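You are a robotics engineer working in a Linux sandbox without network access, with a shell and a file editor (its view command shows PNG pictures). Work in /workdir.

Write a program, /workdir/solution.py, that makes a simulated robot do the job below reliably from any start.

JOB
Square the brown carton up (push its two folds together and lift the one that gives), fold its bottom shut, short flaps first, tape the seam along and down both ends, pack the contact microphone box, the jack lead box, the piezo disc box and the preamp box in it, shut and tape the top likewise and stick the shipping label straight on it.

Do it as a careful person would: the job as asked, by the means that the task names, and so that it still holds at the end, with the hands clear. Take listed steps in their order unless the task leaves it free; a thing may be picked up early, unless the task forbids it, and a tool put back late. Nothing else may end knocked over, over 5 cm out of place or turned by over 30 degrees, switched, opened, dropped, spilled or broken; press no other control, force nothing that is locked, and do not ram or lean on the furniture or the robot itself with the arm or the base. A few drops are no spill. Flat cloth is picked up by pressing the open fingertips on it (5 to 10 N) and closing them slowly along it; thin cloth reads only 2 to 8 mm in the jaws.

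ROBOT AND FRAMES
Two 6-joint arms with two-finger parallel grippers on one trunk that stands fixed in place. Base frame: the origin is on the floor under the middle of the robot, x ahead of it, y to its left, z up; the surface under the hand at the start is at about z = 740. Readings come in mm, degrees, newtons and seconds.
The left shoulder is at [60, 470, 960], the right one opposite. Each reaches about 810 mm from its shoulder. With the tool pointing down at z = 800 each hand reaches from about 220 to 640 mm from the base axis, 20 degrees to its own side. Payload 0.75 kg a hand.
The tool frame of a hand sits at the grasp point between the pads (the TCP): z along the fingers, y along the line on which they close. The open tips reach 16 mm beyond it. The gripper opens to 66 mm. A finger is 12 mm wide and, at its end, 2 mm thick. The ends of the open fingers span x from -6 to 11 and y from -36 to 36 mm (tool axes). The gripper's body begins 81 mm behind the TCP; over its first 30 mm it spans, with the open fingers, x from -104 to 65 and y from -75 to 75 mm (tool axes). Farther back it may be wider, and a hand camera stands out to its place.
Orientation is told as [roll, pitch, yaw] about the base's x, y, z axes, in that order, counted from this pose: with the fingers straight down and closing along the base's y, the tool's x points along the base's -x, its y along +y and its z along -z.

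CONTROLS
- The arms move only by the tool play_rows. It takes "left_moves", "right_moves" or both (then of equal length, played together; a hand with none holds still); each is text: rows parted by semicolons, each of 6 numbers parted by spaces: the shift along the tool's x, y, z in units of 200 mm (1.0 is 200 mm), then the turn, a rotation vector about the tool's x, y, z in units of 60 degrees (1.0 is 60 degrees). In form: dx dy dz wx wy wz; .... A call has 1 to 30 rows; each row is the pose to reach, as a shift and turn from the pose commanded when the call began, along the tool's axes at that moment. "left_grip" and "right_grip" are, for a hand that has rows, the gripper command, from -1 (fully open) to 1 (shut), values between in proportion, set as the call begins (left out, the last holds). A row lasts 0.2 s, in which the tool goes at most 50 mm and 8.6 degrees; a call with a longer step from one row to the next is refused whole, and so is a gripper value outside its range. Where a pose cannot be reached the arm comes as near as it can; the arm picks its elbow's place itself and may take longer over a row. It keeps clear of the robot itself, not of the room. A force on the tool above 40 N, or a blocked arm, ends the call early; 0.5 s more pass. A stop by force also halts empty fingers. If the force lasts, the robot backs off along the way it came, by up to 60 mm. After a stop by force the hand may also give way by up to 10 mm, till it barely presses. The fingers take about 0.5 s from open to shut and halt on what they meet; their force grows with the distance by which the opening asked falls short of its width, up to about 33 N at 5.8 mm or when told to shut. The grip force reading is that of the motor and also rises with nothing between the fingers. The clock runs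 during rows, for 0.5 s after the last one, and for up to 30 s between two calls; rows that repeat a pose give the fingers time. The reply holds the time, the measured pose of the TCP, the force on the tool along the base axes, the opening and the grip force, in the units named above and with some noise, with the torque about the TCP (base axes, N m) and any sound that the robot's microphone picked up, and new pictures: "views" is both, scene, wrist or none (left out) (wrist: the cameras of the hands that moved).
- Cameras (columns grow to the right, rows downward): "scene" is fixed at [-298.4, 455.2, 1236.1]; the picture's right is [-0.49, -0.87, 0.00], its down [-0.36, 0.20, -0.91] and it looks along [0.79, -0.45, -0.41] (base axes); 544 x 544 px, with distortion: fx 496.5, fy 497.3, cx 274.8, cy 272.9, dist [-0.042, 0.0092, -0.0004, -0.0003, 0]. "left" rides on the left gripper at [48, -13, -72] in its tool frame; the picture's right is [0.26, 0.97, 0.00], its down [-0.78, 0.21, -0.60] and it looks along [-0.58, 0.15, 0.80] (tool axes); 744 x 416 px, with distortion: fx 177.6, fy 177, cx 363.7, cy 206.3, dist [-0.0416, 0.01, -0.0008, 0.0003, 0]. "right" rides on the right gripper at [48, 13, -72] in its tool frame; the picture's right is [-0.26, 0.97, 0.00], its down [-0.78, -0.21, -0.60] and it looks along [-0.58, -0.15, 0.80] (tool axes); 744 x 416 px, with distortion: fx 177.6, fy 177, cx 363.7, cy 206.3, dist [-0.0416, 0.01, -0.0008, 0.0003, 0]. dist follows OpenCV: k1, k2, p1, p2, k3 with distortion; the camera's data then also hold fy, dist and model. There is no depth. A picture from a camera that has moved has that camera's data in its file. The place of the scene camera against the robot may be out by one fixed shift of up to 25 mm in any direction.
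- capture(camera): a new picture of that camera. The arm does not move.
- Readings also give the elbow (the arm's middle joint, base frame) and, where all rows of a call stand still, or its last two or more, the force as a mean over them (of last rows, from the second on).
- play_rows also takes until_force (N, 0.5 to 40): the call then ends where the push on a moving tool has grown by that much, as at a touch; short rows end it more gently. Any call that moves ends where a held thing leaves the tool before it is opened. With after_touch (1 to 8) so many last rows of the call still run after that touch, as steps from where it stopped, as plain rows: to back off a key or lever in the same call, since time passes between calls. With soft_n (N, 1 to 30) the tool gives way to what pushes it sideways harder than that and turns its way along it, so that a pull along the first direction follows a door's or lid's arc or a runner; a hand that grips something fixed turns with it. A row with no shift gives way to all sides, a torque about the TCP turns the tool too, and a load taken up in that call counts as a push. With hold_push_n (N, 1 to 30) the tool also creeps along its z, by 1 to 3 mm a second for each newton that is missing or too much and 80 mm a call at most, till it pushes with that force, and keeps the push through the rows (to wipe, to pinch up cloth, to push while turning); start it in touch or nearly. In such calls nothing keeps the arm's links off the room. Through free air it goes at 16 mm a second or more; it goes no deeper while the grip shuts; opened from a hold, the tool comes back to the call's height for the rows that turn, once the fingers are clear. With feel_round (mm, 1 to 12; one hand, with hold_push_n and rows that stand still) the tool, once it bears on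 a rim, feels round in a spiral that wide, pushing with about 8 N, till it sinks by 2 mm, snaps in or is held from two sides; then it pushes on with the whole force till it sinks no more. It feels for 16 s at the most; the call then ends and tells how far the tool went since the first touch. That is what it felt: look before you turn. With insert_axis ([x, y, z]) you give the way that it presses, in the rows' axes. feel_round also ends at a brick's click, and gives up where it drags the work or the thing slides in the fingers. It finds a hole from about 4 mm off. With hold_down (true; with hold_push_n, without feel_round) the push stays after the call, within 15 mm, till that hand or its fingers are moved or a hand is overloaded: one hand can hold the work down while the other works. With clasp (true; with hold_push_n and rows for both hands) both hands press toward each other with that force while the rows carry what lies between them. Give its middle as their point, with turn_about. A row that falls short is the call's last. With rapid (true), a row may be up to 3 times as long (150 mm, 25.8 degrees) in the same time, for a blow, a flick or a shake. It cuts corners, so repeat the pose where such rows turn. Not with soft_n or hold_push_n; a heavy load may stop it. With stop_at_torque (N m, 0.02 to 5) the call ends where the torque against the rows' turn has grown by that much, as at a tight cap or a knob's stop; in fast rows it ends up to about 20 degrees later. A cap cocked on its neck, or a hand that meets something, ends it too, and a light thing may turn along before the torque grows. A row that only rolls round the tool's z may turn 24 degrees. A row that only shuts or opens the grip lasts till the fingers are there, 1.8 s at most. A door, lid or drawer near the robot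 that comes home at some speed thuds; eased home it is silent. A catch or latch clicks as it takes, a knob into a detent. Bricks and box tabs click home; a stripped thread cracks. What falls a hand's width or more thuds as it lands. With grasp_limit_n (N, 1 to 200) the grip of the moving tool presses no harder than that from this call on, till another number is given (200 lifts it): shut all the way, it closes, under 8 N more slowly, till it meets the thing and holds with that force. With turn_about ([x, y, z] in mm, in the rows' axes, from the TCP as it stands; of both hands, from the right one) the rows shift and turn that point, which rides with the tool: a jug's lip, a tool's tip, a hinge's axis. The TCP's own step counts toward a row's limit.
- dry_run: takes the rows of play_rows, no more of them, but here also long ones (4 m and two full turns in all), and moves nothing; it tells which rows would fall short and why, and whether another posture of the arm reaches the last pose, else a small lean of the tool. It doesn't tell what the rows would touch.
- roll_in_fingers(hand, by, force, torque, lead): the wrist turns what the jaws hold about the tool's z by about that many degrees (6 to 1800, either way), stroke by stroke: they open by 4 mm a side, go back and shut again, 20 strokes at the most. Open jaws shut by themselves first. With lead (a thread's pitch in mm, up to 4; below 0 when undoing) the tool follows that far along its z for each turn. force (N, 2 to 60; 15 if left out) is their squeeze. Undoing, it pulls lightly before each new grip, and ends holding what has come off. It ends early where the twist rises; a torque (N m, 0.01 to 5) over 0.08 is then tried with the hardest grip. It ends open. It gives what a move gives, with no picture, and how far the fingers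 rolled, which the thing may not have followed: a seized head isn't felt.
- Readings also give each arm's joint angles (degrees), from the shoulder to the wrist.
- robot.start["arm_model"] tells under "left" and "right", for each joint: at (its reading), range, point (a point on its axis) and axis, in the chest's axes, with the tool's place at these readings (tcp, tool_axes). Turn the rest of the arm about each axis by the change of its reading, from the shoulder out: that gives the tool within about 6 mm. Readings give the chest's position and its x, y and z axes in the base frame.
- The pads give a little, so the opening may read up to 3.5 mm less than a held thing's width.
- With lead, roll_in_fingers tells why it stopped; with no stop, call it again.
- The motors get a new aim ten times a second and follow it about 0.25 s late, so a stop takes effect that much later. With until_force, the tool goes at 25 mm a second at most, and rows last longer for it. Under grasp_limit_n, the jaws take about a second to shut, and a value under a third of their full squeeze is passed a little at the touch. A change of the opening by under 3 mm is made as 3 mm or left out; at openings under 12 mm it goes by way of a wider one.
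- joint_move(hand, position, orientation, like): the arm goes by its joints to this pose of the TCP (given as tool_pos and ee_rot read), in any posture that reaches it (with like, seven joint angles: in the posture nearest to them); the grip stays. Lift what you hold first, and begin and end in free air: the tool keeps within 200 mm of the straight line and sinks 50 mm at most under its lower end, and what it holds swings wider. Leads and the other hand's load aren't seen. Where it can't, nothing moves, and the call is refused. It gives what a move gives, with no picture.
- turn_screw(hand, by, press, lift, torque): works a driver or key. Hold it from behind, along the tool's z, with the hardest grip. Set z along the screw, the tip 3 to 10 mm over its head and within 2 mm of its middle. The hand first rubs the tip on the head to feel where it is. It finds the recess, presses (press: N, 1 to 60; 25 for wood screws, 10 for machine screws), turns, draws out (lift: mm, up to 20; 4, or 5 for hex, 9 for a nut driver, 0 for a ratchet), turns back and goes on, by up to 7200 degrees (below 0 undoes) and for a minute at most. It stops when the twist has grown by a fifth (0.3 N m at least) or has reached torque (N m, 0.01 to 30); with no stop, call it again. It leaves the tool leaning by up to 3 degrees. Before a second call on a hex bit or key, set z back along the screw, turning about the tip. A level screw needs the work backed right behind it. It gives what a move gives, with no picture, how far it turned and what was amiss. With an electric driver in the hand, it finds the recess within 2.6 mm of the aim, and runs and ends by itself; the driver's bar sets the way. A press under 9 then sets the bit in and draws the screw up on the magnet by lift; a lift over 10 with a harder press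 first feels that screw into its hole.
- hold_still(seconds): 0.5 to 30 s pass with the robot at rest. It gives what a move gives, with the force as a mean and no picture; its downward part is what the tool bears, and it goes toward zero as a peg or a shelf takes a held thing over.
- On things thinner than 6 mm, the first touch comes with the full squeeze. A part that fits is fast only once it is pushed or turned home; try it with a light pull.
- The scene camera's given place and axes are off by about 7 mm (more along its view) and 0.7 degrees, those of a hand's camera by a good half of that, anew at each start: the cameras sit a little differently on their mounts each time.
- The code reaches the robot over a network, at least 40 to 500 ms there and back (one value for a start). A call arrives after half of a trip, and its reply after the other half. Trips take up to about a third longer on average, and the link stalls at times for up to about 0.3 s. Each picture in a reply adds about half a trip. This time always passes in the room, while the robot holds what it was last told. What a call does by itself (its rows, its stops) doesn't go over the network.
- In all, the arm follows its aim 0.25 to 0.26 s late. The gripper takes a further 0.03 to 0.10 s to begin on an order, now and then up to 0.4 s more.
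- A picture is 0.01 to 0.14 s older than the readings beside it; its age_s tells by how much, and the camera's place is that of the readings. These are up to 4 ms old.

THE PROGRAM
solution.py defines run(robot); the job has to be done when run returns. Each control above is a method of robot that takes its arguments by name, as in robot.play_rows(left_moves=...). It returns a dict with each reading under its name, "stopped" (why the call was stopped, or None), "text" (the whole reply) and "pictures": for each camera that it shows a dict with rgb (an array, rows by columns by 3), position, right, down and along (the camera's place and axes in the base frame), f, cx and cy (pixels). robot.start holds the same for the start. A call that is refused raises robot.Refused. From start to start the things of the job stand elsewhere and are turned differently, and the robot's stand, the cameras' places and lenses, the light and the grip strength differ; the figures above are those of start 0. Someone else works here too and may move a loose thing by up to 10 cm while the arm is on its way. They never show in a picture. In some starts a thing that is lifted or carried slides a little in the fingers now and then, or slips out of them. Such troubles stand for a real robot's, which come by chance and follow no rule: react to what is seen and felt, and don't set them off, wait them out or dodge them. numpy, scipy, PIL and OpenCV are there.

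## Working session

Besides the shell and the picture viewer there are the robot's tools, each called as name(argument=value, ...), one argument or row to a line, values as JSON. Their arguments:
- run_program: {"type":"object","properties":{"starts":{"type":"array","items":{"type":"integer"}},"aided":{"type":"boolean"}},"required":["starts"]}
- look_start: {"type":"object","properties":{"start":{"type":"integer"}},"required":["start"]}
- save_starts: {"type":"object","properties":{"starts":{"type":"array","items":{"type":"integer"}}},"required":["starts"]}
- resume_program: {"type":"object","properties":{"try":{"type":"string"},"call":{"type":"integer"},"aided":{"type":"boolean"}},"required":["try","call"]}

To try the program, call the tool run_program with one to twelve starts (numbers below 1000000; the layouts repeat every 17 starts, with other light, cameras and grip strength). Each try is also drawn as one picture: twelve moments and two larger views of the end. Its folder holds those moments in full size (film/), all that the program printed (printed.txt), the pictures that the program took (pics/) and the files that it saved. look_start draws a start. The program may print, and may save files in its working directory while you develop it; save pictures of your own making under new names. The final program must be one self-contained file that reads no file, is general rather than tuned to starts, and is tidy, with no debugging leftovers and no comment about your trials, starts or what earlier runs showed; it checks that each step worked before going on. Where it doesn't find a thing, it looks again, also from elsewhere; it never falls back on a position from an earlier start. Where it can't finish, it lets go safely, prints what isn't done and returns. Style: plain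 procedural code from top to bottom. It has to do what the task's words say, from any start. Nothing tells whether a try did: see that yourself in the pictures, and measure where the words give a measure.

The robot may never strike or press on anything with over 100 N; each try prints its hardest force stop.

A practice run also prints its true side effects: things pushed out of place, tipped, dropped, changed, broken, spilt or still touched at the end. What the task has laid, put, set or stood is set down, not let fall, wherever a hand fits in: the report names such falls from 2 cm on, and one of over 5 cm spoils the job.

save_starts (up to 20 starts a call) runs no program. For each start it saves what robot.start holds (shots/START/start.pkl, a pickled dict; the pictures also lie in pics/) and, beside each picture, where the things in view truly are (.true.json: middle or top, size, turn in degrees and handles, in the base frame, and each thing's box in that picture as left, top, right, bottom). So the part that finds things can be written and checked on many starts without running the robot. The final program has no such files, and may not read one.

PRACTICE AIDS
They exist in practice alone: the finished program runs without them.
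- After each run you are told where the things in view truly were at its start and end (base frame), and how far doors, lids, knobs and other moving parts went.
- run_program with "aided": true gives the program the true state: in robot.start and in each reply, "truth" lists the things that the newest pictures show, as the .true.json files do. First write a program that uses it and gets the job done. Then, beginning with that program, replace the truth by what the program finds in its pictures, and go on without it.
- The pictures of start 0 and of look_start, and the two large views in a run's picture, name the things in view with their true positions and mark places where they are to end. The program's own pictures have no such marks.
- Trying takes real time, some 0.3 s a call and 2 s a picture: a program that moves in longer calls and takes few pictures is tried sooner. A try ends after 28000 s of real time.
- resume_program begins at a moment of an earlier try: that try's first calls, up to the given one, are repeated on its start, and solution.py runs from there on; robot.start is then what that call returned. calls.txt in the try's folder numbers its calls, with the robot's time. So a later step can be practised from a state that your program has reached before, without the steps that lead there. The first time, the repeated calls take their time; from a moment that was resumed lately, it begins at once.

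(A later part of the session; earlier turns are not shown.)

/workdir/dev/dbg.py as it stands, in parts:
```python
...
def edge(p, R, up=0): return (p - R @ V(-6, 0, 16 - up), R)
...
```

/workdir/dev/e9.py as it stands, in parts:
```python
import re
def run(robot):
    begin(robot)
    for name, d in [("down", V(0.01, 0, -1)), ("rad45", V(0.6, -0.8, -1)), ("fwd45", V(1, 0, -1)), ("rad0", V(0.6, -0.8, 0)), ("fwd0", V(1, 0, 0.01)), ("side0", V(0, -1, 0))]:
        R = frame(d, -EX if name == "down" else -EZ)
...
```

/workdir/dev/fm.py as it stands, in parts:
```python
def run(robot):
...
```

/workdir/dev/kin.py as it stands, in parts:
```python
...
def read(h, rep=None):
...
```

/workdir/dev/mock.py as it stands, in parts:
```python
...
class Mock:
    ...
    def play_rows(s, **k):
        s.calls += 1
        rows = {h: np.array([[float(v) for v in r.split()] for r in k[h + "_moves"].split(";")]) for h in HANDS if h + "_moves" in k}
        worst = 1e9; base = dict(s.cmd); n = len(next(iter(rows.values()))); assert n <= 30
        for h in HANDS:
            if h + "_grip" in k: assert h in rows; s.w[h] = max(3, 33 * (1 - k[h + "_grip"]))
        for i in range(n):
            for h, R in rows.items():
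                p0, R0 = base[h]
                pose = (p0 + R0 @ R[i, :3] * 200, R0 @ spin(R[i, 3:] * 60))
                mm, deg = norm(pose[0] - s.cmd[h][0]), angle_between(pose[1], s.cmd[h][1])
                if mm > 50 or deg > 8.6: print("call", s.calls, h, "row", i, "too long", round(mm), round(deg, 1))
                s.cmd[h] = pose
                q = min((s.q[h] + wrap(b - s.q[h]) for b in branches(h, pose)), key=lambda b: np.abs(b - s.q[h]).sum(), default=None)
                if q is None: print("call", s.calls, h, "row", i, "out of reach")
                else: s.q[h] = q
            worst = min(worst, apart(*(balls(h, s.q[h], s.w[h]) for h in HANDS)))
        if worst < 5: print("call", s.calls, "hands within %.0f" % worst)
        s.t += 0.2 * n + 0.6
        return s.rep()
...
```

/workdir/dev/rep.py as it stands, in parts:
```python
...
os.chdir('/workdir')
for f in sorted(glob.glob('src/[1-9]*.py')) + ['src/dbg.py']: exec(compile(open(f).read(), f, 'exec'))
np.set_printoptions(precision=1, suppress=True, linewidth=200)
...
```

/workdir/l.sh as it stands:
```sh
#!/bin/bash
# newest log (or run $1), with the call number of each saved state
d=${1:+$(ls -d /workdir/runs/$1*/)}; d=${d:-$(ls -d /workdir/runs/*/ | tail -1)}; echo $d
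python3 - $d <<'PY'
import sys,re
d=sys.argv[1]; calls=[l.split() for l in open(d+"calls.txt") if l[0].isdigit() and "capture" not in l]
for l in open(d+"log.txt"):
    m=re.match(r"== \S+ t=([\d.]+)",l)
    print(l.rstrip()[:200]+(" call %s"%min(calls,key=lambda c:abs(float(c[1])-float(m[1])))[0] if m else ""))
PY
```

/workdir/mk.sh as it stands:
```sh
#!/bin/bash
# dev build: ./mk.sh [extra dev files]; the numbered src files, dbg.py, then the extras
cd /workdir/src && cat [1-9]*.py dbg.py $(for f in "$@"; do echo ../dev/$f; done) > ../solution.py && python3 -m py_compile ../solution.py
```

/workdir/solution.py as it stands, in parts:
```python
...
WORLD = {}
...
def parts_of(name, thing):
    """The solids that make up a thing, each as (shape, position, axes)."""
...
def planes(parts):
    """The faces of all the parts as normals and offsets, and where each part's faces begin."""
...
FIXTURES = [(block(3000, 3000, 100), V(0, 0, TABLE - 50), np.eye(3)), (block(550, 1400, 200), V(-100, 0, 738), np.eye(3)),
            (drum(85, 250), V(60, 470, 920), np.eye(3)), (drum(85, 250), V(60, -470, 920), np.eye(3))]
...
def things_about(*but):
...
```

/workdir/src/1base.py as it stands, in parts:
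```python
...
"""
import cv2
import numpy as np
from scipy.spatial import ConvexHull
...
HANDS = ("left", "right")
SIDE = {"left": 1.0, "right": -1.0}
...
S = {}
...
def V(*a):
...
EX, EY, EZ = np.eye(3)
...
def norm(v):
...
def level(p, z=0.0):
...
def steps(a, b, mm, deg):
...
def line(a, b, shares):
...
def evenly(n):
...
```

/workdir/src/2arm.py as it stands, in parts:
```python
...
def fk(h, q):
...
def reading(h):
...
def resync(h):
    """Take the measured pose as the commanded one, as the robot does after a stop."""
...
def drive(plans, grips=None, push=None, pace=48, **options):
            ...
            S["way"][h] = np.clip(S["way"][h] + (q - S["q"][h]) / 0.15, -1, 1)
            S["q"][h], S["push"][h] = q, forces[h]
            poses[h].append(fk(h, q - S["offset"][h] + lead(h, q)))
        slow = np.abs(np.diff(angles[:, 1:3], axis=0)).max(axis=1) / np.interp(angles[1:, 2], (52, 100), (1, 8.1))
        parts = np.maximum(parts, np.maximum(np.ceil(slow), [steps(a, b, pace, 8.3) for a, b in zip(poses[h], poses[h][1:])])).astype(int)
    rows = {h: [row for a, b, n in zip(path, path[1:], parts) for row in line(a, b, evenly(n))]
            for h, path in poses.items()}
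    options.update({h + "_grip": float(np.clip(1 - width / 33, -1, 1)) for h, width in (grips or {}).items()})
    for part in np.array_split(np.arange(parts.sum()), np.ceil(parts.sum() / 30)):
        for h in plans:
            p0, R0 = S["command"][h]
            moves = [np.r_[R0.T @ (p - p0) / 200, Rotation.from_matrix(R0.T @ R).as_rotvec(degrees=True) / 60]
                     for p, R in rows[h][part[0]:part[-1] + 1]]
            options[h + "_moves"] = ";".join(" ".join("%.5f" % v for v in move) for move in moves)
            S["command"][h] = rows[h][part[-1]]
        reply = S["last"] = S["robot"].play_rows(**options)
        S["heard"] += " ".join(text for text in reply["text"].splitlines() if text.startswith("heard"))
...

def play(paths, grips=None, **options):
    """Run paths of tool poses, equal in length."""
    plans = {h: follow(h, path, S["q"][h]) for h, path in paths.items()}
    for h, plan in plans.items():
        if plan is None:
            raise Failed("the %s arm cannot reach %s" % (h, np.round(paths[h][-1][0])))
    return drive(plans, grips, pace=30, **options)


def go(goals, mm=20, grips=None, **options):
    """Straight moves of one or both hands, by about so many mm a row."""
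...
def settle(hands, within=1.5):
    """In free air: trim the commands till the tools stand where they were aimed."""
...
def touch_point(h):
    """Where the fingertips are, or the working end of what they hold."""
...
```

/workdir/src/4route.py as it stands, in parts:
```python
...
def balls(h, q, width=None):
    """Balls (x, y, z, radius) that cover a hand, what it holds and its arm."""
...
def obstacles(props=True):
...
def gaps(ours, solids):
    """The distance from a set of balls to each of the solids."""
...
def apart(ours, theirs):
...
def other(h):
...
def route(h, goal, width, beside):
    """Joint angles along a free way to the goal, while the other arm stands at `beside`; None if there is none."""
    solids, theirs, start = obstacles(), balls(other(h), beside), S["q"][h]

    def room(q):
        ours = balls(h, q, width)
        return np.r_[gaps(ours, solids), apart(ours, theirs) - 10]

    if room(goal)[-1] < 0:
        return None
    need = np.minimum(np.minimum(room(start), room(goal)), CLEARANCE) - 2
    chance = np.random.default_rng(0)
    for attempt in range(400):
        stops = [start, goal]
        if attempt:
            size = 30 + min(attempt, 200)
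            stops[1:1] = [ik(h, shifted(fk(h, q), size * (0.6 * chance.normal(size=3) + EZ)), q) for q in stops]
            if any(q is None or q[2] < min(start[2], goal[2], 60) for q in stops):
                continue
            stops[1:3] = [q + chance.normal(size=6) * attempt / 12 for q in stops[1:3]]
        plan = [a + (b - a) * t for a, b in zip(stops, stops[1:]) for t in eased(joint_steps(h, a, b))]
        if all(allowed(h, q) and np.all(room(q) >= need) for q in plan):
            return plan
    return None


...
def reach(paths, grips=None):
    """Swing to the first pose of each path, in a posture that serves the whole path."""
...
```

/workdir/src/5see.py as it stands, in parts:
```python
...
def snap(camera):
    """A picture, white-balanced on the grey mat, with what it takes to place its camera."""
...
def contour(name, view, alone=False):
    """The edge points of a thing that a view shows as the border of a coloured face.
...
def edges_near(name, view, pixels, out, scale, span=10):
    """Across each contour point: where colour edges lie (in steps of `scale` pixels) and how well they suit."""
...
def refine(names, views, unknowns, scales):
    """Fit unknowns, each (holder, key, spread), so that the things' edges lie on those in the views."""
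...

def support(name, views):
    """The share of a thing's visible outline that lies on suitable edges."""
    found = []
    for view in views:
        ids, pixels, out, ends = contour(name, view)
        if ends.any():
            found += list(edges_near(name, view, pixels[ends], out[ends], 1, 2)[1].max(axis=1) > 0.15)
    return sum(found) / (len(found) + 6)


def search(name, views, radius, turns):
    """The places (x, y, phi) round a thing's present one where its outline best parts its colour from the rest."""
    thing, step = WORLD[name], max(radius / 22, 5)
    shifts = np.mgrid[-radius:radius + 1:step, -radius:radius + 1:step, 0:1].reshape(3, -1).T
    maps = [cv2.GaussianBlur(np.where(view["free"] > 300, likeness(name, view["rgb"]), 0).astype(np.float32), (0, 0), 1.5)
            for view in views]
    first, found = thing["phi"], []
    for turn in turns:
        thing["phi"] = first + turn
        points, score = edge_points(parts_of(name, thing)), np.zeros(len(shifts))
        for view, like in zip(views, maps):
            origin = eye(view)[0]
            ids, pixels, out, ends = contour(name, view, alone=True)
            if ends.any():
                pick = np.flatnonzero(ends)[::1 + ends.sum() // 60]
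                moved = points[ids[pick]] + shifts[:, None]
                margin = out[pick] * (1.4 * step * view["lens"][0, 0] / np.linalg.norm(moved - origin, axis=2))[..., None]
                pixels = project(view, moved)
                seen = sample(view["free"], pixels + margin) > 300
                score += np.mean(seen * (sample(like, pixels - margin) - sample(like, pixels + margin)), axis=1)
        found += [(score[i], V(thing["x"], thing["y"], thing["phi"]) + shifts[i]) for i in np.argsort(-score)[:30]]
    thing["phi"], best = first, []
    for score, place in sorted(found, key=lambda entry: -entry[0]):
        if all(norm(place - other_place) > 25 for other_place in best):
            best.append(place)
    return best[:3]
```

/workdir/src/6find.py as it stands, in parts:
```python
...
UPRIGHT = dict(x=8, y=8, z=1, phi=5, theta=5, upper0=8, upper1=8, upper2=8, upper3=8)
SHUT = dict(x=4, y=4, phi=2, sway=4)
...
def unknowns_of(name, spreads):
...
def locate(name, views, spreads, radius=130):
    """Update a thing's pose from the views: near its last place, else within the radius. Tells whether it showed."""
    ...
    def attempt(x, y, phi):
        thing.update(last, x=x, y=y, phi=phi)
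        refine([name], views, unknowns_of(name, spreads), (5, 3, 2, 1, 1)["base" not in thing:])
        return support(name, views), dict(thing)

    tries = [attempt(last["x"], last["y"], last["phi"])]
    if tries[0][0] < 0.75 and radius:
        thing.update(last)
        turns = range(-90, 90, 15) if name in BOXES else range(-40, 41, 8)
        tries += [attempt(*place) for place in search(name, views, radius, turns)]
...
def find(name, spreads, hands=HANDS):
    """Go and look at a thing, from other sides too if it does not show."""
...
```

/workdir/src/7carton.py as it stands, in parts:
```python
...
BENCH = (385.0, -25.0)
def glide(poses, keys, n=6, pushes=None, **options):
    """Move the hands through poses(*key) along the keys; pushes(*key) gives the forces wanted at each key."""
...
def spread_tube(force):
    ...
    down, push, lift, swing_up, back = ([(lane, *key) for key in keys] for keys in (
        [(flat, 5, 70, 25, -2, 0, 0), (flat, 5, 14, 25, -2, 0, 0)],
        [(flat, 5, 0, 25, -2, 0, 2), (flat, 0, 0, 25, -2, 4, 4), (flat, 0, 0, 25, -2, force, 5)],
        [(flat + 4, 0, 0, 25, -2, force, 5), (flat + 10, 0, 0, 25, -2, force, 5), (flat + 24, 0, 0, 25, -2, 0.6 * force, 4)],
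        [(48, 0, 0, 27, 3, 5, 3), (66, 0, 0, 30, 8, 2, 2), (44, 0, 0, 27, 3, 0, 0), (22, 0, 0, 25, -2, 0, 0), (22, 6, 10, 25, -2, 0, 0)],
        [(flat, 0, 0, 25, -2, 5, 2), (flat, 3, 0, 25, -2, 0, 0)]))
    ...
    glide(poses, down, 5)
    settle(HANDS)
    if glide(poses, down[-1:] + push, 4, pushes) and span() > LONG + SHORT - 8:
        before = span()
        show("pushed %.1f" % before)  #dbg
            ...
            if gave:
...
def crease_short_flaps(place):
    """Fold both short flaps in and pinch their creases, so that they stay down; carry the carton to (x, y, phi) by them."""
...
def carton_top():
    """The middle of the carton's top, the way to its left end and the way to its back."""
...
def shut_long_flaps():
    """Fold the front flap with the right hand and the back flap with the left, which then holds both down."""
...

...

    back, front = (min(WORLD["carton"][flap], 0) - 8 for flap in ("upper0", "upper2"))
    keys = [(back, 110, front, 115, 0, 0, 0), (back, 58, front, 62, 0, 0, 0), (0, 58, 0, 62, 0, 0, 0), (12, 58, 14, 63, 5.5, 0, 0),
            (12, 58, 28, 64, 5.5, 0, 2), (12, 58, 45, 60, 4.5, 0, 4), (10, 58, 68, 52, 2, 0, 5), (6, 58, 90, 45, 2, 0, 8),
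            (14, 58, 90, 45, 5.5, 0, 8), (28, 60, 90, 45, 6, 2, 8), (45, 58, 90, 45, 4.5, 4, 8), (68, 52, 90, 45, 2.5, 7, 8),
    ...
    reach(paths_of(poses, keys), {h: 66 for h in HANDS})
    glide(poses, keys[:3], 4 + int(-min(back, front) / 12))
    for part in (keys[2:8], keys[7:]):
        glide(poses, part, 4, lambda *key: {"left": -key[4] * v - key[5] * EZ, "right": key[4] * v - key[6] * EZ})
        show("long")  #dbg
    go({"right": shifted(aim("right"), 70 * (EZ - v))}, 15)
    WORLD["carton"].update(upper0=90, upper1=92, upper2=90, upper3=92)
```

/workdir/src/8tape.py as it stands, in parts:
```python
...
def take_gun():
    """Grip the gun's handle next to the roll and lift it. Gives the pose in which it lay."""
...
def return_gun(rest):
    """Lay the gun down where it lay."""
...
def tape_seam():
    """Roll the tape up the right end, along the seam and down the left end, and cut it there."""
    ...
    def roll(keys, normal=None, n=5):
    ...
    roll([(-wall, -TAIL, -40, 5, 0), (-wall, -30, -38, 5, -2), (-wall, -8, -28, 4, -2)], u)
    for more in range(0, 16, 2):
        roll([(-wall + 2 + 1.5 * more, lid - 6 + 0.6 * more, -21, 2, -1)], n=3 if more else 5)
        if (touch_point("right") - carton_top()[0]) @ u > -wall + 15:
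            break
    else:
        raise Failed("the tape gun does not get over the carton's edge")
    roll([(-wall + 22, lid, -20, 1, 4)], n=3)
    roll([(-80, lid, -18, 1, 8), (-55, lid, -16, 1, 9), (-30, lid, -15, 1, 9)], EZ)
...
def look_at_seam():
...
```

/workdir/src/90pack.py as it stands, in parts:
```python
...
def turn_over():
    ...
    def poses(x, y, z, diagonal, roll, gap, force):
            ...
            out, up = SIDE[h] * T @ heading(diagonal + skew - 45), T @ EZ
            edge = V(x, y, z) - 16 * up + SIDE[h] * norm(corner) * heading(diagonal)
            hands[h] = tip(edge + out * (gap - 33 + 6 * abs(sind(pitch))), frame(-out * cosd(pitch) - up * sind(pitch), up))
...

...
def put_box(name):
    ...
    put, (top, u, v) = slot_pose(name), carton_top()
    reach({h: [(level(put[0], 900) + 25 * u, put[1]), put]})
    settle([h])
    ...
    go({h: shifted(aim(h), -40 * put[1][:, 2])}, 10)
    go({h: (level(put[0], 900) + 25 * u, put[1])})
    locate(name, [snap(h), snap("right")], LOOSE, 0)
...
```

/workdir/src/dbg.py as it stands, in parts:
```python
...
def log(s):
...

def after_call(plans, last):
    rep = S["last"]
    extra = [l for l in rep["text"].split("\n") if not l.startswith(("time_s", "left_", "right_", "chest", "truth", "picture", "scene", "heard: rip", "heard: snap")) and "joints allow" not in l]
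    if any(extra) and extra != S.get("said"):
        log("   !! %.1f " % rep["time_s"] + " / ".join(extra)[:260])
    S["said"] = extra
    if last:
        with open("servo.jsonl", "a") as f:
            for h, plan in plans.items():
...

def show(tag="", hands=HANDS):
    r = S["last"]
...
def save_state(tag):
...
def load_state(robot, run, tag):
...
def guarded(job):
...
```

```bash
cd /workdir && python3 - <<'EOF'
p='src/2arm.py'; s=open(p).read()
a=s.index("    for part in np.array_split"); b=s.index("def play(")
s=s[:a]+'''    return send(rows, options)


def send(rows, options):
    """Send the commanded poses in calls of up to 30 rows, and go on where a flap's sliding off a pad has ended a call."""
    count = len(next(iter(rows.values())))
    for part in np.array_split(np.arange(count), np.ceil(count / 30)):
        for h in rows:
            p0, R0 = S["command"][h]
            moves = [np.r_[R0.T @ (p - p0) / 200, Rotation.from_matrix(R0.T @ R).as_rotvec(degrees=True) / 60]
                     for p, R in rows[h][part[0]:part[-1] + 1]]
            options[h + "_moves"] = ";".join(" ".join("%.5f" % v for v in move) for move in moves)
            S["command"][h] = rows[h][part[-1]]
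        reply = S["last"] = S["robot"].play_rows(**options)
        S["heard"] += " ".join(text for text in reply["text"].splitlines() if text.startswith("heard"))
        after_call(rows)  #dbg
        slid = re.search(r"row (\\d+) \\((\\w+) hand\\): the held thing left", reply["text"])
        if slid and not len(S["held"][slid[2]]):
            at = part[int(slid[1]) - 1]
            S["command"].update({h: reading(h) for h in rows})
            n = max(steps(reading(h), rows[h][at], 15, 4) for h in rows)
            return send({h: line(reading(h), rows[h][at], evenly(n)) + rows[h][at + 1:] for h in rows}, options)
        if reply["stopped"] or "measured one" in reply["text"]:
            for h in rows:
                resync(h)
            return False
    return True


'''+s[b:]
open(p,'w').write(s)
p='src/1base.py'; s=open(p).read()
s=s.replace('import cv2\n','import re\n\nimport cv2\n',1); open(p,'w').write(s)
p='src/dbg.py'; s=open(p).read()
a=s.index("    if last:\n"); b=s.index("def show(")
s=s[:a]+"\n\n"+s[b:]
s=s.replace("def after_call(plans, last):","def after_call(rows):").replace('''if any(extra) and extra != S.get("said"):''','''extra = [l for l in extra if l and not l.startswith("stops so far")]
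    if extra:''').replace('''    S["said"] = extra\n''','').replace("[:260]","[:130]")
open(p,'w').write(s)
p='src/90pack.py'; s=open(p).read()
s=s.replace("- 16 * up +","- 25 * up +")
open(p,'w').write(s)
EOF
./mk.sh fm.py; cat > /tmp/t6.py <<'EOF'
import sys,json,traceback; sys.argv=['x']
exec(open('/workdir/dev/mock.py').read().split('if __name__')[0])
_send=send
def send(rows,o):
    r=_send(rows,o); a,b=(balls(h,S['q'][h]) for h in HANDS)
    if apart(a,b)<6:
        D=np.linalg.norm(a[:,None,:3]-b[:,:3],axis=2)-a[:,3:]-b[:,3]; i,j=np.unravel_index(D.argmin(),D.shape)
        print([f.name+str(f.lineno) for f in traceback.extract_stack()[-7:-2]],round(D.min()),i-12,j-12,a[i].round())
    return r
run(Mock(0)); 
_route=route
def route(h,goal,w,beside):
    r=_route(h,goal,w,beside)
    if r is None: print(h,S['q'][h].round(),goal.round(),fk(h,goal)[0].round(),apart(balls(h,goal,w),balls(other(h),beside)), gaps(balls(h,goal,w),obstacles()).min())
    return r
run(Mock(10))
EOF
python3 /tmp/t6.py; grep "room l.*r " /tmp/mock/log.txt
```

```text
call 235 hands within 2
call 236 hands within 3
left [ 25.  42.  62.  16.  74. -94.] [ 59.  40.  61. -15.  73. 109.] [390.  18. 900.] 106.20559582779705 3.754693088379213
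left [ 25.  42.  62.  16.  74. -94.] [ 59.  40.  61. -15.  73. 109.] [390.  18. 900.] 106.20559582779705 3.754693088379213
  room l 17 preamp0 step 3/55 ball 5 at [343, 266, 832] | r 1 gun0 step 40/47 ball 11 at [475, -194, 816]
  room l 15 contac0 step 3/55 ball 5 at [343, 266, 832] | r 7 gun0 step 5/47 ball 5 at [423, -271, 832]
```

```bash
cd /workdir && python3 - <<'EOF'
p='src/4route.py'; s=open(p).read()
s=s.replace("size * (0.6 * chance.normal(size=3) + EZ))","size * (0.6 * chance.normal(size=3) + V(-0.2, 0.3 * SIDE[h], 1)))").replace("min(start[2], goal[2], 60)","min(start[2], goal[2], 45)")
open(p,'w').write(s)
p='src/90pack.py'; s=open(p).read()
s=s.replace('''    reach({h: [(level(put[0], 900) + 25 * u, put[1]), put]})''','''    above = level(top, 910) + 25 * u + across / 3 * v, put[1]
    reach({h: [above, put]})''').replace("go({h: (level(put[0], 900) + 25 * u, put[1])})","go({h: above})")
s=s.replace("- 25 * up +","- 28 * up +")
open(p,'w').write(s)
p='dev/mock.py'; s=open(p).read()
s=s.replace('''print("call", s.calls, "hands within %.0f" % worst)''','''print("call", s.calls, "hands within %.0f" % worst, [f.name + str(f.lineno) for f in __import__("traceback").extract_stack()[-8:-4]])''')
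open(p,'w').write(s)
EOF
./mk.sh fm.py; python3 dev/mock.py 0 10 11 12 2; grep "Trace\|room l.*| r" /tmp/mock/log.txt
```

```text
call 236 hands within 2 ['job1585', 'tape_seam1235', 'roll1199', 'glide958']
call 237 hands within 3 ['job1585', 'tape_seam1235', 'roll1199', 'glide958']
mock 0 ok: 249 calls, t=658, cpu 5.0
call 244 hands within 2 ['job1585', 'tape_seam1235', 'roll1199', 'glide958']
call 245 hands within 3 ['job1585', 'tape_seam1235', 'roll1199', 'glide958']
mock 10 ok: 257 calls, t=676, cpu 5.0
call 241 hands within 2 ['job1585', 'tape_seam1235', 'roll1199', 'glide958']
call 242 hands within 3 ['job1585', 'tape_seam1235', 'roll1199', 'glide958']
mock 11 ok: 254 calls, t=669, cpu 5.0
call 236 hands within 2 ['job1585', 'tape_seam1235', 'roll1199', 'glide958']
call 237 hands within 3 ['job1585', 'tape_seam1235', 'roll1199', 'glide958']
mock 12 ok: 249 calls, t=667, cpu 5.0
call 244 hands within 2 ['job1585', 'tape_seam1235', 'roll1199', 'glide958']
call 245 hands within 3 ['job1585', 'tape_seam1235', 'roll1199', 'glide958']
mock 2 ok: 258 calls, t=680, cpu 5.1
  room l 14 preamp0 step 3/55 ball 5 at [343, 266, 829] | r 4 gun0 step 40/47 ball 11 at [475, -194, 819]
  room l 12 contac0 step 3/55 ball 5 at [343, 266, 829] | r 4 gun0 step 3/47 ball 5 at [427, -316, 829]
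  room l 14 preamp0 step 3/55 ball 5 at [343, 266, 829] | r 4 gun0 step 3/47 ball 5 at [427, -316, 829]
  room l 16 jack l0 step 3/55 ball 5 at [343, 266, 829] | r 4 gun0 step 3/47 ball 5 at [427, -316, 829]
  room l 18 preamp0 step 3/55 ball 5 at [343, 266, 829] | r 4 gun0 step 40/47 ball 11 at [475, -194, 819]
```

```bash
cd /workdir && cat > /tmp/t6.py <<'EOF'
import sys,json,traceback; starts=sys.argv[1:]; sys.argv=['x']
exec(open('/workdir/dev/mock.py').read().split('if __name__')[0])
_drive=drive; rec={}
def drive(plans,*a,**k):
    st=[f.name for f in traceback.extract_stack()]; step=st[st.index('job')+1]+str(WORLD['carton']['z']>800)
    if 'swing' not in st:
      names = ["table", "slab", "baseL", "baseR"] + ["prop%d" % i for i in range(len(S["props"]))]
      names += ["%s%d" % (n[:6], i) for n in WORLD if n!='carton' for i in range(len(parts_of(n, WORLD[n])))]
      solids=planes(FIXTURES+things_about('carton'))
      for i in range(len(next(iter(plans.values())))):
        B={h:balls(h,plans[h][i] if h in plans else S['q'][h]) for h in HANDS}; A,b=B['left'],B['right']
        D=np.linalg.norm(A[:,None,:3]-b[:,:3],axis=2)-A[:,3:]-b[:,3]; m,n=np.unravel_index(D.argmin(),D.shape)
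        rec[step,'hh']=min(rec.get((step,'hh'),(99,)),(round(D.min()),int(m-12),int(n-12),A[m].round().astype(int).tolist()))
        for h in plans:
            normals,offsets,firsts=solids; o=B[h][12:]
            G=np.maximum.reduceat(o[:, :3] @ normals.T - offsets, firsts, axis=1) - o[:, 3:]; m,n=np.unravel_index(G.argmin(),G.shape)
            rec[step,h]=min(rec.get((step,h),(99,)),(round(G.min()),int(m),names[n],o[m].round().astype(int).tolist()))
    return _drive(plans,*a,**k)
for s in starts: run(Mock(s))
for k,v in rec.items():
    if v[0]<12: print(k,v)
EOF
python3 /tmp/t6.py 0 2 10 11 12 16 5| grep -v "^call"; sed -n 1235p solution.py
```

```text
('spread_tubeFalse', 'left') (-2, 11, 'preamp0', [376, 275, 803, 22])
('take_gunTrue', 'right') (-31, 12, 'table', [469, -354, 767, 58])
('tape_seamTrue', 'hh') (9, 5, 12, [428, 67, 1055, 32])
('return_gunTrue', 'right') (-31, 12, 'table', [469, -354, 767, 58])
('turn_overTrue', 'right') (4, 5, 'gun0', [423, -271, 829, 32])
('put_boxFalse', 'left') (-60, 12, 'preamp0', [359, -51, 802, 48])
('take_gunFalse', 'right') (-31, 12, 'table', [469, -354, 767, 58])
('tape_seamFalse', 'hh') (9, 5, 12, [428, 67, 981, 32])
('tape_seamFalse', 'right') (11, 14, 'preamp0', [382, -22, 857, 32])
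('return_gunFalse', 'right') (-31, 12, 'table', [469, -354, 767, 58])
            roll([(wall + max(40 - lean, 0) / 2.2, -TAIL, lean, -3, 0)], u, 4)
```

```bash
cd /workdir && cat > dev/f6.py <<'EOF'
def run(robot):
    load_state(robot, "067_start0", "packed")
    def job():
        crease_short_flaps((*BENCH, 135)); find("carton", UPRIGHT); save_state("creased")
        shut_long_flaps(); look_at_seam(); save_state("shut")
        rest = take_gun(); log("taped %s" % tape_seam()); save_state("taped")
        return_gun(rest); find("carton", UPRIGHT); save_state("top")
    guarded(job)
EOF
./mk.sh f6.py && echo ok
```

```text
ok
```

resume_program(
  try="067_start0",
  call=328,
  aided=true,
)

```text
start 0: the program ran to its end; ended at 830 s after 109 calls; force stops 0; side effects: none; picture: runs/068_start0/film.png
truly, at the start (base frame, mm): brown carton middle [424.0, 85.0, 742.0], turned -90.0 degrees; contact microphone box middle [418.0, 416.0, 767.0], turned 76.0 degrees; brown carton inside top [382.0, 85.0, 818.0], turned -90.0 degrees; jack lead box middle [453.0, 251.0, 764.0], turned -176.0 degrees; piezo disc box middle [603.0, 314.0, 762.0], turned 47.0 degrees; preamp box middle [312.0, 270.0, 766.0], turned 41.0 degrees; shipping label middle [427.0, -441.0, 815.0], turned -84.0 degrees; brown carton back bottom flap middle [338.0, -65.0, 751.0], turned to 0.0 degrees (shut 90.0, open 0.0); brown carton back wall middle [425.0, -65.0, 751.0], turned to 178.0 degrees (shut 90.0, open 0.0); brown carton right bottom flap middle [342.0, -95.0, 744.0], turned to -0.0 degrees (shut 90.0, open 0.0); brown carton front bottom flap middle [338.0, 85.0, 742.0], turned to 0.0 degrees (shut 90.0, open 0.0); brown carton left bottom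 flap middle [342.0, 115.0, 748.0], turned to 0.0 degrees (shut 90.0, open 0.0); brown carton back top flap middle [511.0, -65.0, 751.0], turned to 0.0 degrees (shut 90.0, open 0.0); brown carton left wall middle [424.0, 115.0, 748.0], turned to 2.0 degrees (shut 90.0, open 0.0); brown carton front top flap middle [511.0, 85.0, 742.0], turned to 0.0 degrees (shut 90.0, open 0.0); brown carton left top flap middle [507.0, 115.0, 748.0], turned to 0.0 degrees (shut 90.0, open 0.0)
truly, at the end (base frame, mm): brown carton middle [334.0, 95.0, 790.0], turned -90.0 degrees; piezo disc box middle [280.0, 102.0, 796.0], turned 85.0 degrees; preamp box middle [216.0, 118.0, 795.0], turned -91.0 degrees; shipping label middle [427.0, -441.0, 815.0], turned -84.0 degrees; brown carton front top flap middle [304.0, 95.0, 861.0], turned to 53.2 degrees (shut 90.0, open 0.0); brown carton right top flap middle [258.0, 29.0, 835.0], turned to 88.6 degrees (shut 90.0, open 0.0); brown carton left top flap middle [256.0, 166.0, 835.0], turned to 88.7 degrees (shut 90.0, open 0.0); brown carton right wall middle [257.0, -9.0, 790.0], turned to 91.8 degrees (shut 90.0, open 0.0); brown carton back top flap middle [161.0, 100.0, 871.0], turned to -30.9 degrees (shut 90.0, open 0.0); red tape gun middle [449.0, -261.0, 769.0], turned 7.0 degrees; brown carton left wall middle [258.0, 204.0, 790.0], turned to 91.8 degrees (shut 90.0, open 0.0); brown carton back wall middle [181.0, 100.0, 790.0], turned to 88.2 degrees (shut 90.0, open 0.0); label feeder middle [453.0, -438.0, 777.0], turned -84.0 degrees; order board middle [442.0, 357.0, 744.0], turned -83.0 degrees
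truly, parts that move: brown carton back bottom flap turns from 90 (shut) to 0 (open) degrees: 0 at the start, 0 to 90.3 on the way, 90 at the end; brown carton back wall turns from 90 (shut) to 0 (open) degrees: 178 at the start, 87.6 to 178 on the way, 88.2 at the end; brown carton right bottom flap turns from 90 (shut) to 0 (open) degrees: -0 at the start, -0 to 89.8 on the way, 89.7 at the end; brown carton front bottom flap turns from 90 (shut) to 0 (open) degrees: 0 at the start, 0 to 90.3 on the way, 90.1 at the end; brown carton left bottom flap turns from 90 (shut) to 0 (open) degrees: 0 at the start, 0 to 90 on the way, 89.7 at the end; brown carton back top flap turns from 90 (shut) to 0 (open) degrees: 0 at the start, -85.6 to 2 on the way, -30.9 at the end; brown carton left wall turns from 90 (shut) to 0 (open) degrees: 2 at the start, 2 to 92.4 on the way, 91.8 at the end; brown carton front top flap turns from 90 (shut) to 0 (open) degrees: 0 at the start, -61.7 to 90.3 on the way, 53.2 at the end
```

```bash
cd /workdir && ./l.sh | cut -c1-170
```

```text
/workdir/runs/068_start0/
room 25
   !! 656.4 stopped in row 2 (right hand): the held thing left the tool; the commanded pose is now the measured one
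creased t=657.9 | l [319,63,817] off [0,-1,1] F [1,-1,-2] w 20.9 | r [442,-108,822] off [5,-3,5] F [4,1,-7] w 18.5
  see#3 carton 0.90 [390,-29,790] phi 136 th 88 -27/89/-54/88 || [391,-28,790] yaw -43 tilt 90 phi 137 th 92 b 90/90/90/90 t -52/89/-26/86
== creased t=674.6 call 336
room 21
long t=689.8 | l [407,6,921] off [-1,-2,9] F [-1,4,0] w 65.9 | r [356,-93,832] off [0,-3,0] F [0,0,2] w 66.0
long t=695.3 | l [359,-6,854] off [-5,-1,-2] F [1,-3,16] w 65.5 | r [359,-91,834] off [2,-1,2] F [-1,-2,1] w 66.0
  see#5 carton 0.64 [390,-30,790] phi 141 th 88 90/92/90/92 || [388,-26,790] yaw -39 tilt 90 phi 141 th 92 b 90/90/?/90 t -12/90/90/90
== shut t=697.8 call 344
  see#7 gun 0.83 [399,-285,770] phi 7 tilt 0 || err [-1, -1, 1] yaw -1 tilt 0
gun t=715.3 | r [400,-285,771] off [2,0,3] F [-5,-4,4] w 21.7
  see#9 gun 0.68 [-1,-1,-3] phi 1 tilt 86 || err [-4, -2, -1] yaw 30 tilt 86
grasp [-1.8  0.6  0.1] [156.   31.  100.3]
  see#11 carton 0.61 [391,-30,790] phi 141 th 88 90/92/90/92 || [388,-26,790] yaw -39 tilt 90 phi 141 th 92 b ?/?/?/? t -12/90/90/90
  -142 -52 -40 read [-141,0,-51] F [8,-8,-1] w 21.7 true [-142,4,-49] lean -40 tip -0 c [6,1]
  -130 -52 -40 read [-130,-1,-55] F [-10,11,-10] w 21.7 true [-131,2,-55] lean -40 tip 1 c [6,1]
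  -120 -52 -40 read [-115,-1,-52] F [-12,10,-10] w 21.7 true [-117,4,-53] lean -40 tip -1 c [6,1] r
  -120 -30 -38 read [-114,-2,-27] F [-12,10,-9] w 21.7 true [-116,1,-27] lean -38 tip -0 c [6,1]
  -120  -8 -28 read [-115,0,-5] F [-12,10,-8] w 21.7 true [-116,3,-5] lean -28 tip -0 c [6,1]
  -118   8 -21 read [-106,1,9] F [-7,10,-6] w 21.7 true [-106,4,10] lean -22 tip 0 c [6,1]
  -116   9 -21 read [-105,2,10] F [-8,10,-5] w 21.7 true [-106,8,11] lean -22 tip -1 c [6,1]
   -98  14 -20 read [-108,-3,4] F [-9,10,-4] w 21.7 true [-112,1,4] lean -18 tip 0 c [6,1]
   -80  14 -18 read [-108,-6,4] F [-10,8,2] w 21.7 true [-111,-2,5] lean -14 tip -0 c [6,1]
   -55  14 -16 read [-100,-4,6] F [-13,6,6] w 22.2 true [-110,0,5] lean -8 tip -1 c [6,1]
   -30  14 -15 read [-71,3,12] F [-16,6,11] w 25.9 true [-112,4,5] lean 3 tip -1 c [6,1]
behind t=765.4 | l [420,32,855] off [1,-2,3] F [2,-1,17] w 65.8
  see#13 carton 0.15 [390,-35,790] phi 144 th 88 90/92/90/92 || [304,48,790] yaw -49 tilt 90 phi 131 th 92 b ?/?/?/? t -12/90/90/90
     5  14 -12 read [31,-24,-27] F [-8,11,-7] w 24.0 true [0,-38,-32] lean -1 tip 11 c [116,24]
    40  14  -5 read [39,-33,-44] F [-5,5,-8] w 24.6 true [2,-52,-45] lean 8 tip 14 c [116,24]
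    70  14  12 read [41,-43,-55] F [-15,-7,0] w 27.2 true [-14,-64,-34] lean 36 tip 16 c [116,25]
  see#15 carton 0.18 [391,-33,790] phi 145 th 88 90/92/90/92 || [304,48,790] yaw -49 tilt 90 phi 131 th 92 b ?/?/?/? t -12/90/90/90
    92  14  28 read [83,-41,-58] F [-12,-7,5] w 31.6 true [12,-66,4] lean 66 tip 15 c [116,25] snap
   108  13  40 read [104,-37,-66] F [-10,-8,3] w 31.6 true [46,-67,8] lean 76 tip 11 c [128,51]
   118   4  48 read [110,-31,-67] F [-12,-10,5] w 30.4 true [65,-66,8] lean 82 tip 9 c [129,68]
   120 -12  55 read [109,-25,-74] F [-9,-5,7] w 30.2 true [74,-58,8] lean 91 tip 6 c [129,68]
   120 -32  59 read [107,-15,-69] F [-7,-7,9] w 30.1 true [75,-58,10] lean 90 tip 2 c [129,68]
   120 -52  59 read [107,-8,-67] F [4,3,8] w 30.1 true [73,-52,9] lean 89 tip 0 c [129,68]
   120 -52  50 read [101,-5,-58] F [7,9,0] w 30.2 true [55,-54,10] lean 76 tip 2 c [129,68]
   120 -52  42 read [108,-4,-50] F [6,7,2] w 30.0 true [54,-54,7] lean 67 tip 4 c [129,68]
   123 -52  35 read [113,0,-45] F [6,6,4] w 29.8 true [52,-54,7] lean 61 tip 6 c [129,68]
   126 -52  28 read [118,4,-38] F [7,5,12] w 29.8 true [51,-54,6] lean 54 tip 7 c [129,68]
   150 -42  28 read [129,2,-49] F [-8,-6,9] w 31.1 true [59,-60,6] lean 59 tip 9 c [129,68]
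   150  39  15 read [204,-8,17] F [2,3,-8] w 21.7 true [207,-77,26] lean 3 tip 24 c [145,98]
taped False
== taped t=800.7 call 423
gun down t=818.9 | r [400,-284,770] off [0,0,1] F [-5,-3,2] w 21.7
  see#18 carton 0.69* [259,97,790] phi 90 th 88 92/90/92/88 || [258,98,790] yaw -90 tilt 90 phi 90 th 92 b ?/?/?/? t -31/89/53/89
== top t=829.2 call 434
```

```bash
cd /workdir && python3 - <<'EOF'
p='src/7carton.py'; s=open(p).read()
s=s.replace('''    keys = [(back, 110, front, 115, 0, 0, 0), (back, 58, front, 62, 0, 0, 0), (0, 58, 0, 62, 0, 0, 0), (12, 58, 14, 63, 5.5, 0, 0),
''','''    low, push = max(58 + back / 6, 48), min(-max(back, front) / 12, 3)
    keys = [(back, 110, front, 115, 0, 0, 0), (back, low, front, 62, 0, 0, 0), (back * 0.6, low, front * 0.6, 62, push, 0, 0),
            (0, (low + 58) / 2, 0, 62, push, 0, 0), (12, 58, 14, 63, 5.5, 0, 0),
''').replace("glide(poses, keys[:3], 4 + int(-min(back, front) / 12))\n    for part in (keys[2:8], keys[7:]):\n        glide(poses, part, 4,","settle(HANDS)\n    for part in (keys[:4], keys[3:9], keys[8:]):\n        glide(poses, part, 4 + 2 * (part[0] == keys[0]),")
s=s.replace('''    WORLD["carton"].update(upper0=90, upper1=92, upper2=90, upper3=92)
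''','''    WORLD["carton"].update(upper0=90, upper1=92, upper2=90, upper3=92)
    locate("carton", [snap(camera) for camera in (*HANDS, "scene")], dict(SHUT, upper0=3, upper2=3), 0)
    return min(WORLD["carton"]["upper0"], WORLD["carton"]["upper2"]) > 80
''')
open(p,'w').write(s)

p='src/5see.py'; s=open(p).read()
a=s.index("def support("); b=s.index("def search(")
s=s[:a]+'''def matches(name, views, scale=1):
    """For each point of a thing's visible outline, whether it lies on a suitable edge."""
    found = []
    for view in views:
        ids, pixels, out, ends = contour(name, view)
        if ends.any():
            found += list(edges_near(name, view, pixels[ends], out[ends], scale, 2)[1].max(axis=1) > 0.15)
    return np.array(found)


def support(name, views):
    found = matches(name, views)
    return found.sum() / (len(found) + 6)


def try_angles(flap, views):
    """Set a flap of the carton to the angle that suits the views, if that is clearly better than its present one."""
    c, scores = WORLD["carton"], {}
    for angle in (c[flap], *range(-70, 100, 8)):
        c[flap] = angle
        scores.setdefault(angle, np.sum(matches("carton", views, 2) - 0.7) + (0 if scores else 4))
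    c[flap] = max(scores, key=scores.get)


'''+s[b:]
open(p,'w').write(s)

p='src/6find.py'; s=open(p).read()
s=s.replace('''        refine([name], views, unknowns_of(name, spreads), (5, 3, 2, 1, 1)["base" not in thing:])
''','''        refine([name], views, unknowns_of(name, spreads), (5, 3, 2, 1, 1)["base" not in thing:])
        flaps = {key: thing[key] for key in spreads if key.startswith("upper")}
        for flap in flaps:
            try_angles(flap, views)
        if any(thing[flap] != flaps[flap] for flap in flaps):
            refine([name], views, unknowns_of(name, spreads), (3, 2, 1, 1))
''')
open(p,'w').write(s)

p='src/8tape.py'; s=open(p).read()
s=s.replace('''    for more in range(0, 16, 2):
        roll([(-wall + 2 + 1.5 * more, lid - 6 + 0.6 * more, -21, 2, -1)], n=3 if more else 5)
        if (touch_point("right") - carton_top()[0]) @ u > -wall + 15:
''','''    felt = touch_point("right")
    for more in range(0, 20, 2):
        roll([(-wall + 4 + 1.5 * more, lid - 5 + 0.5 * more, -21, 2, -1)], n=3 if more else 5)
        if (touch_point("right") - felt) @ u > 15:
''').replace("roll([(-wall + 22, lid, -20, 1, 4)], n=3)","roll([(max(course[-1][0] + 8, -98), lid, -20, 1.5, 3)], n=3)")
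open(p,'w').write(s)
EOF
cat > dev/f6.py <<'EOF'
def run(robot):
    load_state(robot, "068_start0", "creased")
    def job():
        ok = shut_long_flaps(); save_state("shut")
        if ok:
            rest = take_gun(); log("taped %s" % tape_seam()); save_state("taped")
            return_gun(rest); find("carton", UPRIGHT); save_state("top")
    guarded(job)
EOF
./mk.sh f6.py && cat dev/rep.py | head -40
```

```text
"""Replay saved shots through snap()."""
import glob, sys, os
os.chdir('/workdir')
for f in sorted(glob.glob('src/[1-9]*.py')) + ['src/dbg.py']: exec(compile(open(f).read(), f, 'exec'))
np.set_printoptions(precision=1, suppress=True, linewidth=200)
def to_rpy(R): return Rotation.from_matrix(R @ DOWNWARD).as_euler("xyz", degrees=True)
def reply_of(shot):
    r = dict(time_s=shot.get('t', 0), pictures={shot['cam']: shot['pic']}, truth=shot['truth'])
    for h in HANDS:
        p, R = fk(h, shot['motors'][h])
        r.update({h + "_tool_pos": p, h + "_ee_rot": to_rpy(R), h + "_joint angles": np.insert(shot['motors'][h], 2, 0), h + "_grip_width": shot['width'][h]})
    return r
class Replay:
    def __init__(s, shots): s.start = reply_of(shots[0])
    def capture(s, camera):
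        S['last'] = reply_of(s.shot); return dict(pictures=S['last']['pictures'], truth=s.shot['truth'])
def view_of(shot):
    S['robot'].shot = shot
    return snap(shot['cam'])
def load_shots(path):
    shots = pickle.load(open(path, 'rb'))
    for x in shots:
        if x['pic']['rgb'].ndim == 1: x['pic']['rgb'] = cv2.imdecode(x['pic']['rgb'], -1)
    begin(Replay(shots)); return shots
def truths(shots):
    return {t['name']: t for s in shots for t in s['truth'] or []}
def calib(shots, views):
    c = WORLD["carton"] = dict(x=450, y=-20, z=0, phi=90, theta=2, tilt=0, lower=0, upper0=0, upper1=0, upper2=0, upper3=0)
    c['x'], c['y'], c['phi'] = search("carton", views[:1], 200, range(-20, 21, 10))[0]
    unk = [(c,'x',15),(c,'y',15),(c,'phi',5)]
    refine(["carton"], views[:1], unk, (3,2,1))
    unk += [(S['offset'][h], i, sp) for h in HANDS for i, sp in enumerate((1,.5,.5,3,2,3))] + [(S['mount'][h], i, sp) for h in HANDS for i, sp in enumerate((4,4,4,.3,.3,.3))] + [(S['mount']['scene'], i, sp) for i, sp in enumerate((12,12,12,.7,.7,.7))]
    refine(["carton"], views[:1]+views[3:], unk, (6,4,3,2))
    for v in views: mask(v)
    refine(["carton"], views[:1]+views[3:], unk, (1,1,1))
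    return unk
def crop(view, name, half=70, zoom=3):
    im = overlay(view, [name], zoom); u = project(view, edge_points(parts_of(name, WORLD[name]))).mean(0)
    return cv2.getRectSubPix(im, (2*half*zoom, 2*half*zoom), tuple(float(v) for v in u*zoom))
```

resume_program(
  try="068_start0",
  call=336,
  aided=true,
)

```text
start 0: the program ran to its end; ended at 701 s after 11 calls; force stops 1, the hardest at 40 N; side effects: pk carton front top is still touched; picture: runs/069_start0/film.png
truly, at the start (base frame, mm): brown carton middle [424.0, 85.0, 742.0], turned -90.0 degrees; contact microphone box middle [418.0, 416.0, 767.0], turned 76.0 degrees; brown carton inside top [382.0, 85.0, 818.0], turned -90.0 degrees; jack lead box middle [453.0, 251.0, 764.0], turned -176.0 degrees; piezo disc box middle [603.0, 314.0, 762.0], turned 47.0 degrees; preamp box middle [312.0, 270.0, 766.0], turned 41.0 degrees; shipping label middle [427.0, -441.0, 815.0], turned -84.0 degrees; brown carton back bottom flap middle [338.0, -65.0, 751.0], turned to 0.0 degrees (shut 90.0, open 0.0); brown carton back wall middle [425.0, -65.0, 751.0], turned to 178.0 degrees (shut 90.0, open 0.0); brown carton right bottom flap middle [342.0, -95.0, 744.0], turned to -0.0 degrees (shut 90.0, open 0.0); brown carton front bottom flap middle [338.0, 85.0, 742.0], turned to 0.0 degrees (shut 90.0, open 0.0); brown carton left bottom flap middle [342.0, 115.0, 748.0], turned to 0.0 degrees (shut 90.0, open 0.0); brown carton back top flap middle [511.0, -65.0, 751.0], turned to 0.0 degrees (shut 90.0, open 0.0); brown carton left wall middle [424.0, 115.0, 748.0], turned to 2.0 degrees (shut 90.0, open 0.0); brown carton front top flap middle [511.0, 85.0, 742.0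], turned to 0.0 degrees (shut 90.0, open 0.0); brown carton left top flap middle [507.0, 115.0, 748.0], turned to 0.0 degrees (shut 90.0, open 0.0)
truly, at the end (base frame, mm): brown carton middle [439.0, 35.0, 790.0], turned -40.0 degrees; preamp box middle [359.0, -49.0, 796.0], turned -42.0 degrees; shipping label middle [427.0, -441.0, 815.0], turned -84.0 degrees; brown carton left top flap middle [334.0, 22.0, 834.0], turned to 90.1 degrees (shut 90.0, open 0.0); brown carton front top flap middle [414.0, 6.0, 838.0], turned to 90.3 degrees (shut 90.0, open 0.0); brown carton back top flap middle [333.0, -82.0, 876.0], turned to -6.4 degrees (shut 90.0, open 0.0); brown carton left wall middle [306.0, 48.0, 790.0], turned to 91.6 degrees (shut 90.0, open 0.0); brown carton back wall middle [336.0, -79.0, 790.0], turned to 88.4 degrees (shut 90.0, open 0.0); brown carton right top flap middle [440.0, -65.0, 834.0], turned to 90.0 degrees (shut 90.0, open 0.0); brown carton right wall middle [469.0, -91.0, 790.0], turned to 91.6 degrees (shut 90.0, open 0.0); red tape gun middle [442.0, -262.0, 769.0], turned 8.0 degrees; label feeder middle [453.0, -438.0, 777.0], turned -84.0 degrees; order board middle [442.0, 357.0, 744.0], turned -83.0 degrees; carton leaflet middle [812.0, 7.0, 873.0], turned -79.0 degrees
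truly, parts that move: brown carton back bottom flap turns from 90 (shut) to 0 (open) degrees: 0 at the start, 0 to 90.2 on the way, 90 at the end; brown carton back wall turns from 90 (shut) to 0 (open) degrees: 178 at the start, 87.8 to 178 on the way, 88.4 at the end; brown carton right bottom flap turns from 90 (shut) to 0 (open) degrees: -0 at the start, -0 to 89.9 on the way, 89.7 at the end; brown carton front bottom flap turns from 90 (shut) to 0 (open) degrees: 0 at the start, 0 to 90.1 on the way, 90 at the end; brown carton left bottom flap turns from 90 (shut) to 0 (open) degrees: 0 at the start, 0 to 89.9 on the way, 89.7 at the end; brown carton back top flap turns from 90 (shut) to 0 (open) degrees: 0 at the start, -52.4 to 6.5 on the way, -6.4 at the end; brown carton left wall turns from 90 (shut) to 0 (open) degrees: 2 at the start, 2 to 92.2 on the way, 91.6 at the end; brown carton front top flap turns from 90 (shut) to 0 (open) degrees: 0 at the start, -26.5 to 90.3 on the way, 90.3 at the end
```

```bash
cd /workdir && ./l.sh | cut -c1-170
```

```text
/workdir/runs/069_start0/
room 21
long t=687.2 | l [413,11,900] off [-1,0,-9] F [1,5,-4] w 66.0 | r [309,-110,890] off [-1,3,0] F [-6,-7,1] w 65.7
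   !! 691.6 stopped in row 19 (right hand): the force on the tool passed its limit at 40 N (the readings are from after the stop); the command
long t=691.6 | l [416,13,905] off [0,0,0] F [2,-1,1] w 65.9 | r [354,-74,872] off [0,0,0] F [0,-1,0] w 66.0
long t=697.4 | l [357,-8,854] off [-7,-3,-2] F [1,-3,14] w 65.7 | r [356,-89,834] off [-1,1,2] F [-1,-2,1] w 62.3
  see#3 carton 0.76 [390,-26,790] phi 139 th 88 91/92/-6/92 || [388,-22,790] yaw -40 tilt 90 phi 140 th 92 b ?/90/90/90 t -6/90/90/90
== shut t=699.9 call 344
```

```bash
cd /workdir/runs/069_start0 && ls film | tr '\n' ' '; python3 ../../dev/mont.py 4 2 $(for f in $(ls film | sed -n '4,11p'); do echo film/$f@270,90,450,260; done)
```

```text
00_638s.png 01_638s.png 02_675s.png 03_675s.png 04_675s.png 05_675s.png 06_701s.png 07_701s.png 08_701s.png 09_701s.png 10_701s.png 11_701s.png 
```

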